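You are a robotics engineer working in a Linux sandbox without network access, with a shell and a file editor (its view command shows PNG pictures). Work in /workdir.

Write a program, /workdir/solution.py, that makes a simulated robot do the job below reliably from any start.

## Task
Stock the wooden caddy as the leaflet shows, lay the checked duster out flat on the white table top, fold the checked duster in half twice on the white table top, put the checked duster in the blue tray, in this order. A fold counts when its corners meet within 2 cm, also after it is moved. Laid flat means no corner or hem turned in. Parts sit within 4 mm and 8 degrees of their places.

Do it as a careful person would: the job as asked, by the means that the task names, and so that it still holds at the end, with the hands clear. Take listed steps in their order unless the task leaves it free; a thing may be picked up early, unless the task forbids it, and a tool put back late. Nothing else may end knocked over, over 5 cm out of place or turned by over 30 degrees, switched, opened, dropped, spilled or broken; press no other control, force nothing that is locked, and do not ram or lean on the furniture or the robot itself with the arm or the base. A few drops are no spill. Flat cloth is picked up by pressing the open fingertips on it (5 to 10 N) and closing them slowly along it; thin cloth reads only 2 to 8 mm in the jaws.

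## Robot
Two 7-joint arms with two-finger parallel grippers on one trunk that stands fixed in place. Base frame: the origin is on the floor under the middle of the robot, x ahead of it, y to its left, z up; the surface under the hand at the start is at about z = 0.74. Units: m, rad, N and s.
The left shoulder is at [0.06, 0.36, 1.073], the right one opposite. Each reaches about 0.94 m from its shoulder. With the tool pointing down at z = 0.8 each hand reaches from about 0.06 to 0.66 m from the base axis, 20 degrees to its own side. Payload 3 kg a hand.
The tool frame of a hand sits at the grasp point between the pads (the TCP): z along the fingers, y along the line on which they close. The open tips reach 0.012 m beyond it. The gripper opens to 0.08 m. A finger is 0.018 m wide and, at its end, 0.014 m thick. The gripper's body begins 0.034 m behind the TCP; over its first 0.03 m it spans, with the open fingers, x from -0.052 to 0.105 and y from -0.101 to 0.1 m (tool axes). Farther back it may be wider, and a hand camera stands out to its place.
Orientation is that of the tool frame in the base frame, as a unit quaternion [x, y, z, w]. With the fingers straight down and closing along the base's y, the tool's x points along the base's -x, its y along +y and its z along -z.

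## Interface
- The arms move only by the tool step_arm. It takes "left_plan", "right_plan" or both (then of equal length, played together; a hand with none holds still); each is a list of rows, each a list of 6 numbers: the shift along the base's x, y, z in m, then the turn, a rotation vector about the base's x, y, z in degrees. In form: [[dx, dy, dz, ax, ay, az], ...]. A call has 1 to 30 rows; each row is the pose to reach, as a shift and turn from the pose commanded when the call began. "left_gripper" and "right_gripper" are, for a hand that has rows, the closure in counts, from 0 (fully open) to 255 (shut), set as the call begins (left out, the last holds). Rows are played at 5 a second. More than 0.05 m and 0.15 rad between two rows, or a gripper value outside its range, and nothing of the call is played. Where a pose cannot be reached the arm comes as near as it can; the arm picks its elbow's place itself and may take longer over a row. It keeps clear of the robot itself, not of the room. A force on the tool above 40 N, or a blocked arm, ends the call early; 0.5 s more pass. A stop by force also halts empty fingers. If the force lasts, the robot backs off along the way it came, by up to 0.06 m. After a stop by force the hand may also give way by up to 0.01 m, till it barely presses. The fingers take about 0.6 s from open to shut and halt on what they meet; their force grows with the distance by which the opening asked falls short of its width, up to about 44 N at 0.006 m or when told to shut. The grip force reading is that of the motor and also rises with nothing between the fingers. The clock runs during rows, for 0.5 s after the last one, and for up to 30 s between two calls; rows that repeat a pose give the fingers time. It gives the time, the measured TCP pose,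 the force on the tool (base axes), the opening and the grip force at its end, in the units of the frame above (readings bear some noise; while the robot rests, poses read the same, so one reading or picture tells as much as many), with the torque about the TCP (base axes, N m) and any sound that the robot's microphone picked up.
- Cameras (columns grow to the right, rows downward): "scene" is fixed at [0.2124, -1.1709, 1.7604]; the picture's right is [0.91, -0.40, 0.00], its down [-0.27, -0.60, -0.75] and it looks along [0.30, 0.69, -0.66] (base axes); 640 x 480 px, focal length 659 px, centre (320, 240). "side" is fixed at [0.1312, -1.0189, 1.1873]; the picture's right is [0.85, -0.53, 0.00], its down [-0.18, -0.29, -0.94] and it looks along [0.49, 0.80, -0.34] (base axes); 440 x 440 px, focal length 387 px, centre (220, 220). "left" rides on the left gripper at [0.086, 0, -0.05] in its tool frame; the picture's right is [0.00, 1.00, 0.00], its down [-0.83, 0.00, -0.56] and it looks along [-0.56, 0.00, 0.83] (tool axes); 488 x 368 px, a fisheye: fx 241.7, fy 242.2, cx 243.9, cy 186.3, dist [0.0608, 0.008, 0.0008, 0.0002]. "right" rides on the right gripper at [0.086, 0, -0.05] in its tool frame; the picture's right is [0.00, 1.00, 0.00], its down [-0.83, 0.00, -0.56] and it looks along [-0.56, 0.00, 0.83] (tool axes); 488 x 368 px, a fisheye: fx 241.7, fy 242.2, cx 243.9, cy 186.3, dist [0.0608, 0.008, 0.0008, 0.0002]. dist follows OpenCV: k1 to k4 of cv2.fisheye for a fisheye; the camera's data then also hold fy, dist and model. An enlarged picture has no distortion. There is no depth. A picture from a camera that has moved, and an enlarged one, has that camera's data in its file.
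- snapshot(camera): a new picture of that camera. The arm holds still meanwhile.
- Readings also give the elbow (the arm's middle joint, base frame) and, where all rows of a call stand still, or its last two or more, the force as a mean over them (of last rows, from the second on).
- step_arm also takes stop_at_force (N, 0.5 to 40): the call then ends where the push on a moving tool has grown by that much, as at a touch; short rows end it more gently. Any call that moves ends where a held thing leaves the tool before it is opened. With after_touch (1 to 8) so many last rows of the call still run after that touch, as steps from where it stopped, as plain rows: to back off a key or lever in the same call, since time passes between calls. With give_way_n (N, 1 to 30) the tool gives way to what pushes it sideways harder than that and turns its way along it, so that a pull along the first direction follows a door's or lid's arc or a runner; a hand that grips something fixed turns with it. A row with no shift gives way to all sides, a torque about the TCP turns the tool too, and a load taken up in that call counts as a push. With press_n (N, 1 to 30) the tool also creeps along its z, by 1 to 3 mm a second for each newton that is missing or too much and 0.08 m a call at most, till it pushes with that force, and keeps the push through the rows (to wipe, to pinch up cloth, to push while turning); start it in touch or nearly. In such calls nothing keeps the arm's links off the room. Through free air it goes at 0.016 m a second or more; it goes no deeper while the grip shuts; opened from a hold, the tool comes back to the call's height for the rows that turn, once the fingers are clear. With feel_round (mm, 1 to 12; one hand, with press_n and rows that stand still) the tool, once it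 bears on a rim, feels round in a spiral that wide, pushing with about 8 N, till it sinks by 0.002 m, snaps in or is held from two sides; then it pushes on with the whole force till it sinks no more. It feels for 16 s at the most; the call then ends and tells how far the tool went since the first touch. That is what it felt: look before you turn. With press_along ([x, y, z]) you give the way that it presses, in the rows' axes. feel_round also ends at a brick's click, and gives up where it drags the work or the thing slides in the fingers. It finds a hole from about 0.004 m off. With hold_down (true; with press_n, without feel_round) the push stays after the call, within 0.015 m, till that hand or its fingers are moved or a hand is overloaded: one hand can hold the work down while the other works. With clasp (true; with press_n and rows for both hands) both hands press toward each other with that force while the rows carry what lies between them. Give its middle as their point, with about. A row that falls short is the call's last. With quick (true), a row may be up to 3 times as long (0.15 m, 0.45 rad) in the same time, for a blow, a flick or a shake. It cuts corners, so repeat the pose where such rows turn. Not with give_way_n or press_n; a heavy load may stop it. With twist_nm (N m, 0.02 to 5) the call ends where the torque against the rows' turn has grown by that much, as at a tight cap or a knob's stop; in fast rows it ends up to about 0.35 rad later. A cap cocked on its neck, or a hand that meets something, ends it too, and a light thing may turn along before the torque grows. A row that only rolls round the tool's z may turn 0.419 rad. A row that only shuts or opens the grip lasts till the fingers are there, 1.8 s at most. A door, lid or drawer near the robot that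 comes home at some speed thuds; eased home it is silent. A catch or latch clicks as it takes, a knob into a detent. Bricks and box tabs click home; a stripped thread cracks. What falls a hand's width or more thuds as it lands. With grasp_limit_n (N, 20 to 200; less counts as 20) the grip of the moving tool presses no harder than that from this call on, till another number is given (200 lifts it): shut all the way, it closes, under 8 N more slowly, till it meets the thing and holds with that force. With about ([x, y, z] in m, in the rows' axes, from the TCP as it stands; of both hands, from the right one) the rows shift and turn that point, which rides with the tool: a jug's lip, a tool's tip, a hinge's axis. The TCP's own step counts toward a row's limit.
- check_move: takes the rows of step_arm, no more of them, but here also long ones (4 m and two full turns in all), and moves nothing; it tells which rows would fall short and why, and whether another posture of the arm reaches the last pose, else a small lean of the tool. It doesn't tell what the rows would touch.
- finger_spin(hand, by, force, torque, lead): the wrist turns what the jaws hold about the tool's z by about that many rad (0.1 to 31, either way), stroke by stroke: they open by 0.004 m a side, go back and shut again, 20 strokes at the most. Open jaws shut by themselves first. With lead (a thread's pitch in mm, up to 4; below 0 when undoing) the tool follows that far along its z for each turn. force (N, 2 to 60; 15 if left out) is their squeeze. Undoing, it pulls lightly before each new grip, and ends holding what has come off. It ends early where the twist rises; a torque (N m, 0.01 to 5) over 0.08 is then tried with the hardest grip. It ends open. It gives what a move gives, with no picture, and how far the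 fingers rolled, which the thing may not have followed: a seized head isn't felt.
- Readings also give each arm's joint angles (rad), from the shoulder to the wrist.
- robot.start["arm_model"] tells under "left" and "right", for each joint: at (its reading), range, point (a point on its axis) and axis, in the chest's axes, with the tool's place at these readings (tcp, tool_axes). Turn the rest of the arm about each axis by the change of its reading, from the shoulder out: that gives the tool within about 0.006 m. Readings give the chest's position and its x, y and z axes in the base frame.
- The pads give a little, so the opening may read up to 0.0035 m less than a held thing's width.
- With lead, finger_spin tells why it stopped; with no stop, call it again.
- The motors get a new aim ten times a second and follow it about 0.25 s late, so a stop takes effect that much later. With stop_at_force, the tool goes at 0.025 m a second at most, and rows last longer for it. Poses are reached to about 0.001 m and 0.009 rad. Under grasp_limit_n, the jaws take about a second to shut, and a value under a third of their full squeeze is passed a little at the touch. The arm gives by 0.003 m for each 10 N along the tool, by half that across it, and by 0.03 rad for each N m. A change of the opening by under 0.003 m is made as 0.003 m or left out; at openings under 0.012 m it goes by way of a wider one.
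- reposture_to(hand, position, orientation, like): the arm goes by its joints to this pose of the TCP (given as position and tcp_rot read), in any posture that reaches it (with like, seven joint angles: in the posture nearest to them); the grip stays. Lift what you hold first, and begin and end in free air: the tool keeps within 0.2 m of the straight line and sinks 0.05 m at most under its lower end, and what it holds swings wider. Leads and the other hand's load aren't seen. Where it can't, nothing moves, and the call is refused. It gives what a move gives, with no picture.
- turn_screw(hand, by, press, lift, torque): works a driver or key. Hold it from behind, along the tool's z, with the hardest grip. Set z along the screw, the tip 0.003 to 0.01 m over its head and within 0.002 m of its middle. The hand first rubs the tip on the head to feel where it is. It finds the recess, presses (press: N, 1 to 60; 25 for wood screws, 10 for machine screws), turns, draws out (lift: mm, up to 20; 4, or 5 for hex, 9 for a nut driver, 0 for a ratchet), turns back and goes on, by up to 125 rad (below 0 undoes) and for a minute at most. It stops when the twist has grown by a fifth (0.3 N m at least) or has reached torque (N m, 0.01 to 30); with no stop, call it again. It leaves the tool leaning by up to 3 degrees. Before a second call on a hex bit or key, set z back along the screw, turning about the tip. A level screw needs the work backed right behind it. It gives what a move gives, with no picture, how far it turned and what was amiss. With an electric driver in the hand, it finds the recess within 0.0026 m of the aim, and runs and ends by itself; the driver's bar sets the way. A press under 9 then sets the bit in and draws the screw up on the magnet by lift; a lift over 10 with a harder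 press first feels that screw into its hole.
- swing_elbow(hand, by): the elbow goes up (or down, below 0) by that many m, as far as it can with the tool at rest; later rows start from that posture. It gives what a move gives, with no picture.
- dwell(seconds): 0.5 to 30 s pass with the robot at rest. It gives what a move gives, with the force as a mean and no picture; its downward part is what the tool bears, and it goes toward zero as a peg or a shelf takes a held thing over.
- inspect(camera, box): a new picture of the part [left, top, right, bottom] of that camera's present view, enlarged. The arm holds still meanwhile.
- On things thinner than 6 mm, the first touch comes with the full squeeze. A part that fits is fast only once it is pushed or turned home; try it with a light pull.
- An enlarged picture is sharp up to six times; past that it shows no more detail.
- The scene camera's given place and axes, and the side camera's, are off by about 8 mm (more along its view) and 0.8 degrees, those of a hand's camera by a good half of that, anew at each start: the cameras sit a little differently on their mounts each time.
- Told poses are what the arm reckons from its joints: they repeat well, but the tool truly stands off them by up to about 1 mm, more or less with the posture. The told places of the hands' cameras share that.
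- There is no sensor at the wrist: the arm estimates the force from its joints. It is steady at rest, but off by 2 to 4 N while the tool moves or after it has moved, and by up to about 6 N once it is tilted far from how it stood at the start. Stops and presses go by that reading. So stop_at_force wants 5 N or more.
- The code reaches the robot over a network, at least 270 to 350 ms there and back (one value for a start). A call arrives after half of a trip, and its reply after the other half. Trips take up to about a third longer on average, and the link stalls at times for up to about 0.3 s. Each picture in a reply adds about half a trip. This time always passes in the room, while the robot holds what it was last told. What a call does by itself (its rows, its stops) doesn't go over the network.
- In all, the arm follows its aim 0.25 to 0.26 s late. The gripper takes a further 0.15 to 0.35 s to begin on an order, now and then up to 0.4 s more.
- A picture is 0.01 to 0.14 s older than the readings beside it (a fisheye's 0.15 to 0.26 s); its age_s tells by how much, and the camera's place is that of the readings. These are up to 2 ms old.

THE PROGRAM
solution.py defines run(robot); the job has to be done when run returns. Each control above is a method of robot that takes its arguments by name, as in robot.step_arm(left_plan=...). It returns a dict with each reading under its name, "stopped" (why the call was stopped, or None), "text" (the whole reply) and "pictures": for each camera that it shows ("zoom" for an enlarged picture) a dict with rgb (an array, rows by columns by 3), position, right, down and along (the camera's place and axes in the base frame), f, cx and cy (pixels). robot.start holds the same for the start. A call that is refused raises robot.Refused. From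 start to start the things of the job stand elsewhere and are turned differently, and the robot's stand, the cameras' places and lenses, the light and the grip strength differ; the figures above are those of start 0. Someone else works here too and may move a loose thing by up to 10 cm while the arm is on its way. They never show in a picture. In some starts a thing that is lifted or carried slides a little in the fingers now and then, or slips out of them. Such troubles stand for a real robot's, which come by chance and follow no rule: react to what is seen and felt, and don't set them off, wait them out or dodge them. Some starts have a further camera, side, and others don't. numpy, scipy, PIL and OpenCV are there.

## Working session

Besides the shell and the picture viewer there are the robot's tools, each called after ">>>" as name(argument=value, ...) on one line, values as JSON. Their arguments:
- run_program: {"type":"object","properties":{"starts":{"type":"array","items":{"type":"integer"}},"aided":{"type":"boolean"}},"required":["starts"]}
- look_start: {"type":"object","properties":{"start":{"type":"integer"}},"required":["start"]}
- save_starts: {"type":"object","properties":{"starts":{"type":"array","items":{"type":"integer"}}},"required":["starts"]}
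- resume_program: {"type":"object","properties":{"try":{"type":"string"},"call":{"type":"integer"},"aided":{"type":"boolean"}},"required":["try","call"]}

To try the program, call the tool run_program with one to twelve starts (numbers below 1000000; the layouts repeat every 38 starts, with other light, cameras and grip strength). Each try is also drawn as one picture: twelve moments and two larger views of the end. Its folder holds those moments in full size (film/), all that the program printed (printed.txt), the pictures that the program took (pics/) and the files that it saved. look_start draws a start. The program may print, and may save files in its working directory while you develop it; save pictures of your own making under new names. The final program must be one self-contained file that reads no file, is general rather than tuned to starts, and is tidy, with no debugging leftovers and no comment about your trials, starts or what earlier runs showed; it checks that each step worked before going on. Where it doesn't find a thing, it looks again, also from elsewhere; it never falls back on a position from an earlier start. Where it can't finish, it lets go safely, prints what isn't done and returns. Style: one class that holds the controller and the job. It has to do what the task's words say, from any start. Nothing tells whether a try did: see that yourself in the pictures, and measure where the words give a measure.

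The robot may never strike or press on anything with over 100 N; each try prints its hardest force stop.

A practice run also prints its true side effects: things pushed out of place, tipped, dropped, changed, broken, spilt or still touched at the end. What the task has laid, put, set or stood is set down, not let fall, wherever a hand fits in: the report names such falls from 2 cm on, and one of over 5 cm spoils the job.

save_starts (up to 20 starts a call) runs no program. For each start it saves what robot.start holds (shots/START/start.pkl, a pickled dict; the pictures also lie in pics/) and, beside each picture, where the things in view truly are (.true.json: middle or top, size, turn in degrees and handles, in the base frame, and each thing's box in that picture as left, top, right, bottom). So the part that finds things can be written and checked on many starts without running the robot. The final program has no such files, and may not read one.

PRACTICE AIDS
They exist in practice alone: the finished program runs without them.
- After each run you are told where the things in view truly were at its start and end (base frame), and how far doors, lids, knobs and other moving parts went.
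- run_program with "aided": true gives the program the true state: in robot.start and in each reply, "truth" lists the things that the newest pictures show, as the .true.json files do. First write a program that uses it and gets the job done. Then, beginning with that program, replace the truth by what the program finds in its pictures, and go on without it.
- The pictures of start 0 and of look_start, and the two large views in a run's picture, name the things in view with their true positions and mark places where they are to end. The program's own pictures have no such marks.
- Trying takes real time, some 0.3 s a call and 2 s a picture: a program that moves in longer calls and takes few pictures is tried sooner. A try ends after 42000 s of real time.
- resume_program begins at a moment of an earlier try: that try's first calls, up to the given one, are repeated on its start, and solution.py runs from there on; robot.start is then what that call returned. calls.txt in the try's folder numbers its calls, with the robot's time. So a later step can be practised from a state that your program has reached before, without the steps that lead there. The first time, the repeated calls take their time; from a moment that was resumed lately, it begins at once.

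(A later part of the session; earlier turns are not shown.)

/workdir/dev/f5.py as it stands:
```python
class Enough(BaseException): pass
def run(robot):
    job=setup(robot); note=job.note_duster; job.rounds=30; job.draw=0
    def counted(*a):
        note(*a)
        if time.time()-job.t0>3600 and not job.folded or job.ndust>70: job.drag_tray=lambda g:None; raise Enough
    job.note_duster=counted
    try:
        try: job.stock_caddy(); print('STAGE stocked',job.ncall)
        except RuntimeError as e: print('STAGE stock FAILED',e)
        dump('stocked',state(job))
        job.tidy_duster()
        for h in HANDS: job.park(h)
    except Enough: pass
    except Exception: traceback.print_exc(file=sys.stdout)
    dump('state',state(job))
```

```bash
cd /workdir && ls && wc -l src/*.py dev/hook.py dev/f5.py && cat src/a_head.py src/b_geometry.py
```

```text
dev
pics
runs
shots
solution.py
src
src_060
src_074
src_078
src_080
src_087
src_091
src_094
src_100
start0
tools
view
    87 src/a_head.py
   565 src/b_geometry.py
   343 src/c_control.py
   252 src/d_see.py
   255 src/e_parts.py
   273 src/f_stock.py
    58 src/g_look.py
   198 src/h_cloth.py
   128 src/i_flat.py
   273 src/j_fold.py
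    42 src/k_run.py
   107 dev/hook.py
    16 dev/f5.py
  2597 total
"""Stock the caddy, lay the duster flat, fold it twice and put it in the tray.

Lengths are in metres and angles in radians, in the base frame unless said
otherwise. A pose is a 4 x 4 matrix; a place on the table is (x, y, yaw).
"""
import itertools
from collections import namedtuple
from contextlib import suppress

import cv2
import numpy as np
from scipy import ndimage
from scipy.optimize import least_squares
from scipy.spatial.transform import Rotation

HANDS = ("left", "right")
OTHER = {"left": "right", "right": "left"}
SIDE = {"left": 1.0, "right": -1.0}
FULL_OPEN = 0.08
CAMERA_SEAT = np.array([0.086, 0.0, -0.05])
STAND_HALF = np.array([0.165, 0.51])
COLUMN_RADIUS = 0.1

TABLE_Z = 0.74
TABLE_HALF = np.array([0.352, 0.685])
WALL_GAP = 0.0
TRAY_HALF = np.array([0.145, 0.1175])
TRAY_HEIGHT = 0.035
TRAY_FLOOR = 0.004
LEAFLET_HALF_WIDTH = 0.21
LEAFLET_HEIGHT = 0.265
LEAFLET_SETBACK = 0.096
LEAFLET_DEPTH = 0.193

HUES = {"red": 2, "amber": 32, "yellow": 49, "green": 141, "blue": 221}
BOARD_HALF = np.array([0.066, 0.126])
BOARD_Z = TABLE_Z + 0.018
PEG_RADIUS, PEG_Z, DISC_RADIUS = 0.005, TABLE_Z + 0.07, 0.026
HOLE_RADIUS, HOLE_Z, DOT_RADIUS, DOT_X = 0.0173, TABLE_Z + 0.006, 0.0063, -0.056
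POST_RADIUS, POST_Z, POST_XY = 0.014, TABLE_Z + 0.08, (-0.031, -0.088)
CARRY_Z = POST_Z + 0.02
JAW_PLAY = 0.011
SPINS = np.radians(np.arange(0, 360, 10))

DUSTER_HALF = np.array([0.207, 0.157])
FOLDED_HALF, QUARTER_HALF = DUSTER_HALF[::-1] / [1, 2], DUSTER_HALF[::-1] / 2
CHECK = 0.0356
HEM_STRIPE = 0.0055
HEAP_Z = TABLE_Z + 0.07
PINCH_Z = TABLE_Z + 0.014
THINNEST, DOUBLE, FOURFOLD = 0.0012, 0.00215, 0.003
SLIDE_SPAN, TIP_SPAN = 0.02, 0.042
RETRY_SPANS = (TIP_SPAN, 0.07, 0.052, FULL_OPEN)
INSET = 0.031
NARROWEST = 0.16
LONGEST_HANG = 0.5
DRAG = 0.06
EDGE_GAP = 0.035
PRESS_REACH, FOLD_REACH = 0.36, 0.77
HOVER = 0.08
PRESS, GIVE = 8.5, 0.00038
OVERHANG = 0.0105
SIDESTEPS = 0.03 * np.array(sorted(range(-6, 7), key=abs))
HOOK_TILT, HOOK_INSET, HOOK_DEPTH = 0.25, 0.02, 0.02
# How far inside the table's edge and how high over it the open hand goes, as its outer finger lifts a hem.
HOOK_TRACK = ((0.008, 0.07), (0.008, 0.0065), (0.028, 0.0065), (0.035, 0.0115), (0.035, 0.025),
              *np.linspace((0.029, 0.0235), (0.009, 0.018), 4))

# A round part: its radius, the radius of its bore, its height, its outer rims as (radius, height),
# how high over its foot it is gripped, and the height at which it enters its seat.
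Shape = namedtuple("Shape", "name radius bore height rims grip mouth")
SPOOL = Shape("spool", 0.022, 0.0058, 0.044, ((0.022, 0.0), (0.022, 0.044)), 0.033, PEG_Z)
POT = Shape("pot", 0.018, 0.0, 0.048, ((0.016, 0.002), (0.018, 0.039), (0.018, 0.048)), 0.041, BOARD_Z)
ROLL = Shape("tape roll", 0.027, 0.017, 0.019, ((0.027, 0.0), (0.027, 0.019)), 0.02, POST_Z)

# A part: where its foot is and which way its axis points. The leaflet's steps give that in the caddy's frame.
Part = namedtuple("Part", "colour shape spot axis", defaults=[(0.0, 0.0, 1.0)])
STOCK = (Part("green", SPOOL, (0.036, -0.093, BOARD_Z)), Part("yellow", SPOOL, (0.036, -0.031, BOARD_Z)),
         Part("red", SPOOL, (0.036, 0.031, BOARD_Z)), Part("white", SPOOL, (0.036, 0.093, BOARD_Z)),
         Part("yellow", POT, (-0.028, -0.019, HOLE_Z)), Part("red", POT, (-0.028, 0.037, HOLE_Z)),
         Part("blue", POT, (-0.028, 0.093, HOLE_Z)),
         *(Part("amber", ROLL, (*POST_XY, BOARD_Z + below * ROLL.height)) for below in range(3)))

# A way to take cloth: how much it promises, the two spots to pinch, how far it will hang, and whether nearly open.
Hold = namedtuple("Hold", "merit spots hang opened")


def unit(vector):
    """The vector (or each vector of an array) scaled to length one."""
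    vector = np.asarray(vector, float)
    return vector / np.maximum(np.linalg.norm(vector, axis=-1, keepdims=True), 1e-12)


def length(vector):
    """The length of a vector, or of each vector of an array."""
    return np.linalg.norm(vector, axis=-1)


def heading(angle):
    """The level unit vector of a yaw angle."""
    return np.stack([np.cos(angle), np.sin(angle)], -1)


def bearing(vector):
    """The yaw angle of a level vector."""
    vector = np.asarray(vector)
    return np.arctan2(vector[..., 1], vector[..., 0])


def leftward(vector):
    """A level vector turned by a quarter turn to the left."""
    return np.stack([-vector[..., 1], vector[..., 0]], -1)


def wrap(angle):
    """The angle brought into -pi to pi."""
    return (angle + np.pi) % (2 * np.pi) - np.pi


def at_height(xy, z):
    """Level points with a height added."""
    xy = np.asarray(xy, float)[..., :2]
    return np.concatenate([xy, np.broadcast_to(z, xy.shape[:-1])[..., None]], -1)


def to_base(place, points):
    """Points given in the frame of a place (or of many places), in the base frame."""
    place, points = np.asarray(place, float), np.asarray(points, float)
    ahead = heading(place[..., 2])
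    xy = place[..., :2] + points[..., :1] * ahead + points[..., 1:2] * leftward(ahead)
    return xy if points.shape[-1] == 2 else at_height(xy, points[..., 2])


def to_local(place, points):
    """Level points of the base frame, in the frame of a place."""
    place = np.asarray(place, float)
    offset, ahead = np.asarray(points)[..., :2] - place[..., :2], heading(place[..., 2])
    return np.stack([(offset * ahead).sum(-1), (offset * leftward(ahead)).sum(-1)], -1)


def within(place, half, points):
    """Which points lie over the rectangle of these half sides at a place."""
    return (np.abs(to_local(place, points)) < half).all(-1)


def rigid(rotation, position):
    """The pose with this rotation matrix and position."""
    result = np.eye(4)
    result[:3, :3], result[:3, 3] = rotation, position
    return result


def upright(position, yaw=0.0):
    """The pose at a position that is only turned about the vertical."""
    return rigid(Rotation.from_rotvec([0.0, 0.0, yaw]).as_matrix(), position)


def transform(frame, points):
    """Points carried along by a pose."""
    return np.asarray(points) @ frame[:3, :3].T + frame[:3, 3]


def tool_pose(position, yaw=0.0, lean=(0.0, 0.0)):
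    """A hand with its fingers down, its camera facing yaw and its jaws closing across that.

    lean is a level vector: the fingers point that way, tilted by its length.
    """
    tilt = Rotation.from_rotvec([lean[1], -lean[0], 0.0]) * Rotation.from_rotvec([0.0, 0.0, yaw])
    return rigid(tilt.as_matrix() @ np.diag([-1.0, 1.0, -1.0]), position)


def camera_pose(eye, yaw, lean):
    """The tool pose, turned as in tool_pose, that has the hand's camera at eye."""
    pose = tool_pose(eye, yaw, lean)
    return rigid(pose[:3, :3], transform(pose, -CAMERA_SEAT))


def shifted(pose, up=0.0, level=(0.0, 0.0)):
    """The pose moved upward and along a level vector."""
    return rigid(pose[:3, :3], pose[:3, 3] + [level[0], level[1], up])


def turn_between(first, second):
    """The rotation vectors that take the first poses' axes to the second's."""
    change = second[..., :3, :3] @ np.swapaxes(first[..., :3, :3], -1, -2)
    return Rotation.from_matrix(change.reshape(-1, 3, 3)).as_rotvec().reshape(change.shape[:-1])


def subdivide(paths, step, swing):
    """Paths (per hand: alternatives x waypoints) cut into short moves that keep in step."""
    pieces = {hand: [path[:, :1]] for hand, path in paths.items()}
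    for k in range(1, next(iter(paths.values())).shape[1]):
        legs = {hand: (path[:, k, :3, 3] - path[:, k - 1, :3, 3], turn_between(path[:, k - 1], path[:, k]))
                for hand, path in paths.items()}
        count = 1 + int(max(max(length(shift).max() / step, length(turn).max() / swing)
                            for shift, turn in legs.values()))
        for hand, (shift, turn) in legs.items():
            for share in np.arange(1, count + 1) / count:
                poses = paths[hand][:, k - 1].copy()
                poses[:, :3, :3] = Rotation.from_rotvec(share * turn).as_matrix() @ poses[:, :3, :3]
                poses[:, :3, 3] += share * shift
                pieces[hand].append(poses[:, None])
    return {hand: np.concatenate(poses, 1) for hand, poses in pieces.items()}


def block(place, half, top, radius=0.0):
    """An obstacle: a box with rounded upright edges that stands on the floor."""
    return np.array([*place, *half, radius, top], float)


def side_gap(obstacle, points):
    """The level distance of points from an obstacle, below zero inside it."""
    beyond = np.abs(to_local(obstacle[:3], points)) - obstacle[3:5]
    return length(np.maximum(beyond, 0)) + np.minimum(beyond.max(-1), 0) - obstacle[5]


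def gap(obstacles, points):
    """The distance of points from the nearest obstacle, below zero inside one."""
    least = np.full(points.shape[:-1], 1.0)
    for obstacle in obstacles:
        near = points[..., 2] < obstacle[6] + 0.12
        aside, above = side_gap(obstacle, points[near]), points[near][:, 2] - obstacle[6]
        distance = np.hypot(np.maximum(aside, 0), np.maximum(above, 0)) + np.minimum(np.maximum(aside, above), 0)
        least[near] = np.minimum(least[near], distance)
    return least


def rectangle(half):
    """The corners of a rectangle about the origin, anticlockwise."""
    return np.array([[1, 1], [-1, 1], [-1, -1], [1, -1]]) * np.asarray(half, float)


def along_sides(corners, count=24):
    """Points spread over the sides of a polygon: the first of each side, then the second, and so on."""
    return np.concatenate(np.linspace(corners, np.roll(corners, -1, 0), count))


def grid(*axes):
    """All combinations of the values on the axes, one a row."""
    return np.stack(np.meshgrid(*axes, indexing="ij"), -1).reshape(-1, len(axes))


def project(view, points):
    """The pixels at which a view shows points."""
    local = (np.asarray(points) - view["frame"][:3, 3]) @ view["frame"][:3, :3]
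    if view["dist"] is None:
        scale = 1 / np.maximum(local[..., 2], 1e-4)
    else:
        radius = np.maximum(np.hypot(local[..., 0], local[..., 1]), 1e-9)
        angle = np.arctan2(radius, local[..., 2])
        scale = angle * np.polyval([*view["dist"][::-1], 1.0], angle ** 2) / radius
    return view["centre"] + view["focal"] * local[..., :2] * scale[..., None]


def sight_lines(view, pixels):
    """The directions in which a view's pixels look."""
    flat = (np.asarray(pixels, float) - view["centre"]) / view["focal"]
    if view["dist"] is None:
        local = unit(at_height(flat, 1.0))
    else:
        angles = np.linspace(0, 1.6, 800)
        angle = np.interp(length(flat), angles * np.polyval([*view["dist"][::-1], 1.0], angles ** 2), angles)
        local = at_height(unit(flat) * np.sin(angle)[..., None], np.cos(angle))
    return local @ view["frame"][:3, :3].T


def ground(view):
    """Where the sight line of each pixel of a view meets the plane of the table."""
    rows, columns = view["image"].shape[:2]
    lines = sight_lines(view, np.stack(np.meshgrid(np.arange(columns), np.arange(rows)), -1))
    eye = view["frame"][:3, 3]
    return eye + lines * (TABLE_Z - eye[2]) / np.minimum(lines[..., 2:], -0.01)


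def sample(view, points, image=None):
    """What a view (or an image made of it) shows at points; NaN where they are hidden."""
    image = view["image"] if image is None else image
    pixels = project(view, points).astype(np.float32)
    count = pixels.size // 2
    rows = np.resize(pixels, (count // 1024 + 1, 1024, 2))
    values = cv2.remap(image, rows, None, cv2.INTER_LINEAR, borderValue=(np.nan,) * 4)
    return values.reshape(-1, *image.shape[2:])[:count].reshape(*pixels.shape[:-1], *image.shape[2:])


def level_grid(centre, reach, step, z):
    """A square raster of points about a centre; columns run along x and rows along y."""
    ticks = np.arange(-round(reach / step), round(reach / step) + 1) * step
    return at_height(np.stack(np.meshgrid(ticks, ticks), -1) + np.asarray(centre)[:2], z)


def lightness(image):
    """High on the table and on most things on it, low on the green walls and the dark floor."""
    red, green, blue = np.moveaxis(np.log(image + 8), -1, 0)
    return np.maximum(red, blue) - 5 * np.clip(np.minimum(green - red, 3 * (green - blue)), 0, 0.2)


def blueness(image):
    """High on what is blue."""
    return 2 * np.clip(np.log((image[..., 2] + 8) / (image[..., :2].max(-1) + 8)), 0, 0.5)


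def tint(image, colour):
    """From 0 to 1: how clearly each pixel has a colour. White stands for any light grey."""
    hue, saturation, value = np.moveaxis(cv2.cvtColor(np.nan_to_num(image), cv2.COLOR_RGB2HSV), -1, 0)
    if colour == "white":
        share = np.clip((0.25 - saturation) / 0.1, 0, 1) * np.clip((value - 70) / 40, 0, 1)
    else:
        least = 0.25 if colour == "amber" else 0.35
        off = np.abs((hue - HUES[colour] + 180) % 360 - 180)
        share = np.clip((saturation - least) / 0.15, 0, 1) * np.clip((11 - off) / 4, 0, 1) * (value > 25)
    return np.where(np.isfinite(image[..., 0]), share, np.nan).astype(np.float32)


def redness(image):
    """High on what is red or pink, as three in four of the duster's checks are; about zero on the table."""
    red, green, blue = np.moveaxis(np.log(image + 8), -1, 0)
    return red - green - np.abs(green - blue)


def reddish(image):
    """From 0 to 1: how clearly each pixel is red or pink, as three in four of the duster's checks are."""
    red, green, blue = np.moveaxis(np.log(image + 8), -1, 0)
    return np.clip((red - green - 1.5 * np.abs(green - blue) - 0.05) / 0.08, 0, 1)


def disc(radius):
    """A round brush of a radius in pixels."""
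    return cv2.getStructuringElement(cv2.MORPH_ELLIPSE, (2 * radius + 1,) * 2)


def largest_patch(mask, reach):
    """The rows and columns of the border of a mask's largest patch, gaps of a reach (in pixels) closed."""
    borders, _ = cv2.findContours(cv2.morphologyEx(mask, cv2.MORPH_CLOSE, disc(reach)), cv2.RETR_EXTERNAL,
                                  cv2.CHAIN_APPROX_NONE)
    return tuple(max(borders, key=cv2.contourArea, default=np.zeros((0, 1, 2), int))[::-1, 0, ::-1].T)


def evenly(loop, step):
    """Points a step apart along a closed line, slightly smoothed."""
    loop = ndimage.gaussian_filter1d(loop, 1.5, axis=0, mode="wrap")
    loop = np.vstack([loop, loop[:1]])
    run = np.r_[0.0, np.cumsum(length(np.diff(loop, axis=0)))]
    return np.transpose([np.interp(np.arange(0, run[-1], step), run, axis) for axis in loop.T])


def hull_line(outline):
    """The outline with its bays bridged."""
    hull = outline[cv2.convexHull(np.float32(outline), returnPoints=False)[:, 0]]
< truncated lines 381-404 >
...outline)]) for way in (1, -1)]
        corner, cosine = crossing(*sides), sides[0][1] @ sides[1][1]
        if abs(cosine) < 0.4 and length(corner - outline[k]) < 0.02:
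            tips.append([*corner, bearing(-sides[0][1] - sides[1][1]), np.arccos(cosine)])
        else:
            tips.append([*outline[k], bearing(-ahead[k] - behind[k]), angles[k]])
    return np.reshape(tips, (-1, 4))


def hem_marks(view, outline):
    """Along an outline: about 1 on a red hem, -1 on a cream one, and unsteady on a fold.

    The first stripe runs along every hem at the same distance from it.
    """
    ways = ndimage.uniform_filter1d(np.roll(outline, -9, 0) - np.roll(outline, 9, 0), 9, axis=0, mode="wrap")
    places = np.c_[ndimage.uniform_filter1d(outline, 17, axis=0, mode="wrap"), bearing(ways)]
    patch = CHECK * grid(np.arange(-3.5, 4) / 8, np.arange(1, 13) / 12)
    points = at_height(to_base(places[:, None], patch), TABLE_Z + 0.004)
    tones = np.nan_to_num(sample(view, points, redness(view["image"])))
    return (tones * np.cos(2 * np.pi * (patch[:, 1] - HEM_STRIPE) / CHECK)).mean(1) / (0.45 * tones.std() + 1e-6)


def stripes_along(view, start, end):
    """The duster's stripes about a line, as a complex number.

    Its size, up to about 1, tells how well they run along the line, and its angle where a red one lies to the left.
    """
    offsets = CHECK * np.arange(-7.5, 8) / 8
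    points = np.linspace(start, end, 40) + offsets[:, None, None] * unit(leftward(end - start))
    tones = np.nan_to_num(redness(sample(view, at_height(points, TABLE_Z + 0.004))))
    return (tones.mean(1) * np.exp(2j * np.pi * offsets / CHECK)).mean() / (0.45 * tones.std() + 1e-6)


def hems_of(outline, marks):
    """The stretches of hem in an outline: their points, and at which of their two ends they meet another squarely."""
    kinds = np.round(ndimage.median_filter(marks, 21, mode="wrap")).clip(-1, 1)
    square, cut = np.zeros(len(outline), bool), 0
    for tip in tips_of(outline):
        cut = length(outline - tip[:2]).argmin()
        sides = (cut + np.outer([1, -1], np.arange(30))) % len(outline)
        kinds[sides[:, :15]], kinds[cut] = kinds[sides[:, 15:16]], 0
        square[sides[:, 1]] = abs(tip[3] - np.pi / 2) < 0.45 and np.abs(marks[sides[:, 14:]].mean(1)).min() > 0.55
    runs = [list(run) for kind, run in itertools.groupby(np.roll(np.arange(len(outline)), -cut), kinds.item) if kind]
    return [(outline[run], square[[run[0], run[-1]]]) for run in runs]


def share_open(outline):
    """The share of the whole duster that an outline takes in."""
    return cv2.contourArea(np.float32(outline)) / np.prod(2 * DUSTER_HALF)


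def holds_of(view, outline, marks, table):
    """Ways to take cloth with two hands, so that it hangs more open: by a hem, the more of it the better, or by tips."""
    holds = []
    opened = share_open(outline) > 0.7 and within(table, TABLE_HALF + 0.002, outline).mean() > 0.9
    if opened and share_open(outline) > 0.96:
        corners = corners_of(outline, DUSTER_HALF)
        tucks = (length(outline - corners[:, None]).min(1) - 0.007).clip(0, 0.015)
        spots = corners + INSET * sum(unit(np.roll(corners, way, 0) - corners) for way in (1, -1))
        holds += [Hold(3.0 - 0.2 * (k % 2) + 70 * tucks[[k, k - 3]].sum(), spots[[k, k - 3]], 0.265 + 0.1 * (k % 2), True)
                  for k in range(4)]
    for points, square in hems_of(outline, marks):
        run = length(np.diff(points[::5], axis=0)).sum() + 0.014
        overhangs = ~within(table, TABLE_HALF - 0.008, points[[0, -1]])
        whole, square = np.abs(run - 2 * DUSTER_HALF).min() < 0.018 or overhangs.sum() == 1, square | (overhangs > overhangs[::-1])
        merit, square = 0.3 + 2.5 * run + 0.6 * square.sum() + 0.5 * whole, square & (whole or not square.all())
        spare = length(points[0] - points[-1]) - NARROWEST - INSET * square.sum()
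        insets = np.where(square, INSET, min(spare / max(2 - square.sum(), 1), 0.055))
        if spare > 0 and insets.min() > 0.006 and not overhangs.all():
            ends = [way[int(inset / 0.002) - 2:][:16] for way, inset in zip((points, points[::-1]), insets)]
            spots = [end[0] + side * INSET * unit(leftward(end[-1] - end[0])) for end, side in zip(ends, (1, -1))]
            hang = np.interp(run, [0.3, 0.33, 0.34, 0.4], [0.365, 0.365, 0.29, 0.265])
            holds.append(Hold(merit, np.array(spots), hang, opened and run > 0.295))
    for pair in itertools.combinations(tips_of(outline), 2):
        spots = np.array([to_base(tip[:3], [-0.04, 0.0]) for tip in pair])
        aside = (outline - pair[0][:2]) @ unit(leftward(pair[1] - pair[0]))
        span, overlap = length(spots[0] - spots[1]), min(aside.max(), -aside.min())
        if span > NARROWEST + overlap:
            weave = max(abs(stripes_along(view, *np.linspace(pair[0][:2], end, 7)[[1, -2]]))
                        for end in pair[1][:2] + np.outer([-0.05, 0.0, 0.05], leftward(pair[1] - pair[0])))
            merit = 1.25 + span - 0.2 * (pair[0][3] + pair[1][3]) - 2.5 * overlap + 0.7 * weave
            holds.append(Hold(merit, spots, np.interp(span, [0.27, 0.3, 0.42], [0.36, 0.28, 0.25]), False))
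    return holds


def sheet_fit(outline, half):
    """The place at which a rectangle of these half sides covers an outline and runs along most of it."""
    def rate(places, step):
        beyond = (np.abs(to_local(places[:, None], outline[::4])) - half).max(-1) / (step + 0.004)
        return np.exp(-beyond ** 2) - (beyond > 1)

    offsets = np.linspace(-0.05, 0.05, 11)
    places = grid(offsets, offsets, np.arange(0, np.pi, 0.05)) + [*(outline.min(0) + outline.max(0)) / 2, 0]
    return best_place(rate, places, 0.01, 0.001, length(half))[0]


def corners_of(outline, half):
    """The corners, anticlockwise, at which the four sides of a sheet meet; its first side spans half[0] twice."""
    outline = hull_line(outline)
    local = to_local(sheet_fit(outline, half), outline)
    local = (local - local.min(0)) / np.ptp(local, axis=0) - 0.5
    sides = [line_through(outline[(local @ way > 0) & (np.abs(local @ leftward(way)) < 0.8 * (local @ way))])
             for way in heading(np.arange(4) * np.pi / 2)]
    return np.array([crossing(sides[k], sides[k - 3]) for k in range(4)])


def lies_flat(outline, marks, slack):
    """Whether an outline is four whole, straight hems with their corners, give or take slack."""
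    corners = corners_of(outline, DUSTER_HALF)
    excess = length(corners - np.roll(corners, -1, 0)) - np.tile(2 * DUSTER_HALF, 2)
    ways = outline - along_sides(corners, 14)[:, None]
    misses, marks = length(ways).min(1), marks[length(ways).argmin(1)].reshape(-1, 4)[1:-1]
    print("  lies", np.round(np.r_[excess, misses[:4].max(), misses[4:-4].max()] * 1000), marks.mean(0).round(2))
    return (np.abs(excess - 0.002).max() < 0.012 + slack and misses.max() < 0.012 + slack / 4
            and (marks.mean(0)[:2] * marks.mean(0)[2:]).max() < -0.4)


def tracks_of(grip, rows):
    """Each hand's rows of x, y, yaw and z, as a grip (each hand's place in it) goes along rows."""
    return {hand: np.c_[to_base(rows[:, :3], place[:2]), rows[:, 2] + place[2], rows[:, 3]]
            for hand, place in grip.items()}


def ring_mean(image, inner, outer):
    """At each pixel, the mean of an image between two radii (in pixels)."""
    distance = length(level_grid((0, 0), outer + 1, 1, 0))
    ring = np.clip(np.minimum(outer - distance, distance - inner) + 0.5, 0, 1)
    return cv2.filter2D(image, -1, ring / ring.sum())


def circle(centre, radius, count=40):
    """Points on a level circle."""
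    return np.asarray(centre) + at_height(radius * heading(np.linspace(0, 2 * np.pi, count, endpoint=False)), 0.0)


def rim(centre, radius, count=40):
    """Short strokes (pairs of points) along a level circle."""
    points = circle(centre, radius, count)
    return np.stack([points, points + 0.01 * at_height(leftward(points - centre), 0.0)], 1)


def pose_of(part):
    """The pose of a part (or of many), with z along its axis and y level."""
    axis = unit(part.axis)
    across = at_height(leftward(heading(bearing(axis))), 0.0)
    pose = np.tile(np.eye(4), (*axis.shape[:-1], 1, 1))
    pose[..., :3, :] = np.stack([np.cross(across, axis), across, axis, part.spot], -1)
    return pose


def middle_of(part):
    """The middle of a part."""
    return part.spot + unit(part.axis) * part.shape.height / 2


def flipped(part):
    """A part turned end over end."""
    return part._replace(spot=2 * middle_of(part) - part.spot, axis=-unit(part.axis))


def stands(part):
    """Whether a part stands upright on the table."""
    return part.axis[2] > 0.99 and part.spot[2] < TABLE_Z + 0.002


def hull_of(part, margin=0.003):
    """Points that span a part (or each of many)."""
    points = np.vstack([circle([0, 0, up + np.sign(up - 0.01) * margin], radius + margin, 24)
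                        for radius, up in part.shape.rims])
    pose = pose_of(part)
    return points @ np.swapaxes(pose[..., :3, :3], -1, -2) + pose[..., None, :3, 3]


def block_of(part):
    """A part as an obstacle."""
    rise, level, (_, radius, _, height, *_) = abs(part.axis[2]), length(part.axis[:2]), part.shape
    return block([*middle_of(part)[:2], bearing(part.axis)], (level * height / 2, (1 - rise) * radius),
                 middle_of(part)[2] + rise * height / 2 + level * radius, rise * radius)


def hull_of_block(obstacle, margin=0.003):
    """Points that span what stands of an obstacle above the table."""
    rounded = circle([0, 0, 0], obstacle[5] + margin, 12)[:, :2]
    outline = to_base(obstacle[:3], np.concatenate(along_sides(rectangle(obstacle[3:5]), 6)[:, None] + rounded))
    return np.vstack([at_height(outline, TABLE_Z), at_height(outline, obstacle[6] + margin)])


def covered(view, hulls):
    """The pixels of a view that convex bodies, each given by points, take up."""
    mask = np.zeros(view["image"].shape[:2], np.uint8)
    for points in hulls:
        pixels = np.clip(np.round(project(view, points)), -5000, 5000).astype(np.int32)
        cv2.fillConvexPoly(mask, cv2.convexHull(pixels), 1)
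    return mask > 0


def outline_match(views, silhouettes, parts):
    """Up to 1 for each of many parts: how well its outlines fill the silhouettes of views."""
    total, hulls = np.zeros(len(parts.spot)), hull_of(parts, 0.0)
    for view, layer in zip(views, silhouettes):
        for k, outline in enumerate(np.int32(4 * project(view, hulls) - 6)):
            mask = cv2.fillConvexPoly(np.zeros(layer.shape, np.uint8), cv2.convexHull(outline), 1, shift=4)
            total[k] += layer[mask > 0].sum()
    return total / max(sum(layer[layer > 0].sum() for layer in silhouettes), 1)


def edge_ways(image):
    """At each pixel, a vector at twice the angle of the edges about it, and as long (up to 1) as they are clear."""
    down, right = np.gradient(cv2.GaussianBlur(np.log(image.mean(-1) + 20), (0, 0), 2))
    down, right = (slope - cv2.GaussianBlur(slope, (0, 0), 6) for slope in (down, right))
    sums = cv2.GaussianBlur(np.dstack([down ** 2 - right ** 2, -2 * down * right, down ** 2 + right ** 2]), (0, 0), 2)
    return np.nan_to_num(sums[..., :2] / (sums[..., 2:] + 2e-5))


def ridge_match(views, ways, spools):
    """Up to 1 for each of many spools: how well its ridges, rims and bore run along the edges of views."""
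    strokes = np.vstack([rim([0, 0, up], SPOOL.radius - 0.002, 20) for up in np.linspace(0.003, 0.041, 7)])
    normals = at_height(unit(strokes[:, 0, :2]), 0.0)
    for up, radius in itertools.product((0.0, SPOOL.height), (SPOOL.radius, SPOOL.bore)):
        strokes = np.vstack([strokes, rim([0, 0, up], radius, 20)])
        normals = np.vstack([normals, np.tile([0.0, 0.0, np.sign(up - 0.01)], (20, 1))])
    pose, total, weight = pose_of(spools), 0.0, 0.0
    strokes = np.einsum("nij,mkj->nmki", pose[:, :3, :3], strokes) + pose[:, None, None, :3, 3]
    normals = np.einsum("nij,mj->nmi", pose[:, :3, :3], normals)
    for view, layer in zip(views, ways):
        facing = np.clip(3 * (unit(view["frame"][:3, 3] - strokes[:, :, 0]) * normals).sum(-1), 0, 1)
        doubled = heading(2 * bearing(np.diff(project(view, strokes), axis=2)[:, :, 0]))
        total += (facing * np.nansum(sample(view, strokes[:, :, 0], layer) * doubled, -1)).sum(1)
        weight += facing.sum(1)
    return total / weight


def best_place(rate, places, step, finest, size):
    """Search from places, about step apart, for the one that rate(places, step) likes best.

    rate gives a row of marks for each place. Gives the place and its marks.
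    """
    while True:
        marks = rate(places, step)
        order = np.argsort(-marks.sum(1))
        if step < finest:
            return places[order[0]], marks[order[0]]
        step /= 1.6
        nearby = grid(*[np.linspace(-step, step, 4)] * 3) / [1, 1, size]
        places = (places[order[:16], None] + nearby).reshape(-1, 3)


def fit_edges(view, strokes, pose, freedom, reaches=(6, 4, 2.5, 2)):
    """Move a body till its edges, given as strokes in its own frame, lie on those of a view.

    freedom tells how far it may shift along and turn about its own axes; reaches are in pixels.
    Gives its pose and the share of the strokes in sight that lie on an edge.
    """
    image, free = view["image"] - 0.55 * view["image"].mean(-1, keepdims=True), np.flatnonzero(freedom)

    def posed(amounts):
        change = np.zeros(6)
        change[free] = amounts * np.asarray(freedom)[free]
        return pose @ rigid(Rotation.from_rotvec(change[3:]).as_matrix(), change[:3])

    def misses(amounts, points, edges, normals):
        return np.r_[((project(view, transform(posed(amounts), points)) - edges) * normals).sum(1), 0.3 * amounts]

    amounts = np.zeros(len(free))
    for reach in reaches:
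        pixels, ticks = project(view, transform(posed(amounts), strokes)), np.arange(-reach, reach + 0.1, 0.25)
        normals = unit(leftward(pixels[:, 1] - pixels[:, 0]))
        ahead, behind = (cv2.remap(image, np.float32(pixels[:, :1] + (ticks + way)[:, None] * normals[:, None]),
                                   None, cv2.INTER_LINEAR, borderValue=(np.nan,) * 4) for way in (1.0, -1.0))
        steps = length(ahead - behind)
        seen, steps = np.isfinite(steps).all(1), np.nan_to_num(steps)
        peaks = ticks[steps.argmax(1)]
        weights = np.maximum(steps - 0.7 * steps.max(1, keepdims=True), 0) * (np.abs(ticks - peaks[:, None]) < 1.6)
        edges = pixels[:, 0] + (weights @ ticks / (weights.sum(1) + 1e-9))[:, None] * normals
        clear = seen & (steps.max(1) > 3.5) & (np.abs(peaks) < reach)
        best = least_squares(misses, amounts, args=(strokes[clear, 0], edges[clear], normals[clear]),
                             loss="cauchy", f_scale=reach / 8, max_nfev=20)
        amounts = best.x
    return posed(amounts), (np.abs(best.fun[:clear.sum()]) < 0.7).sum() / max(seen.sum(), 0.3 * len(strokes))
```

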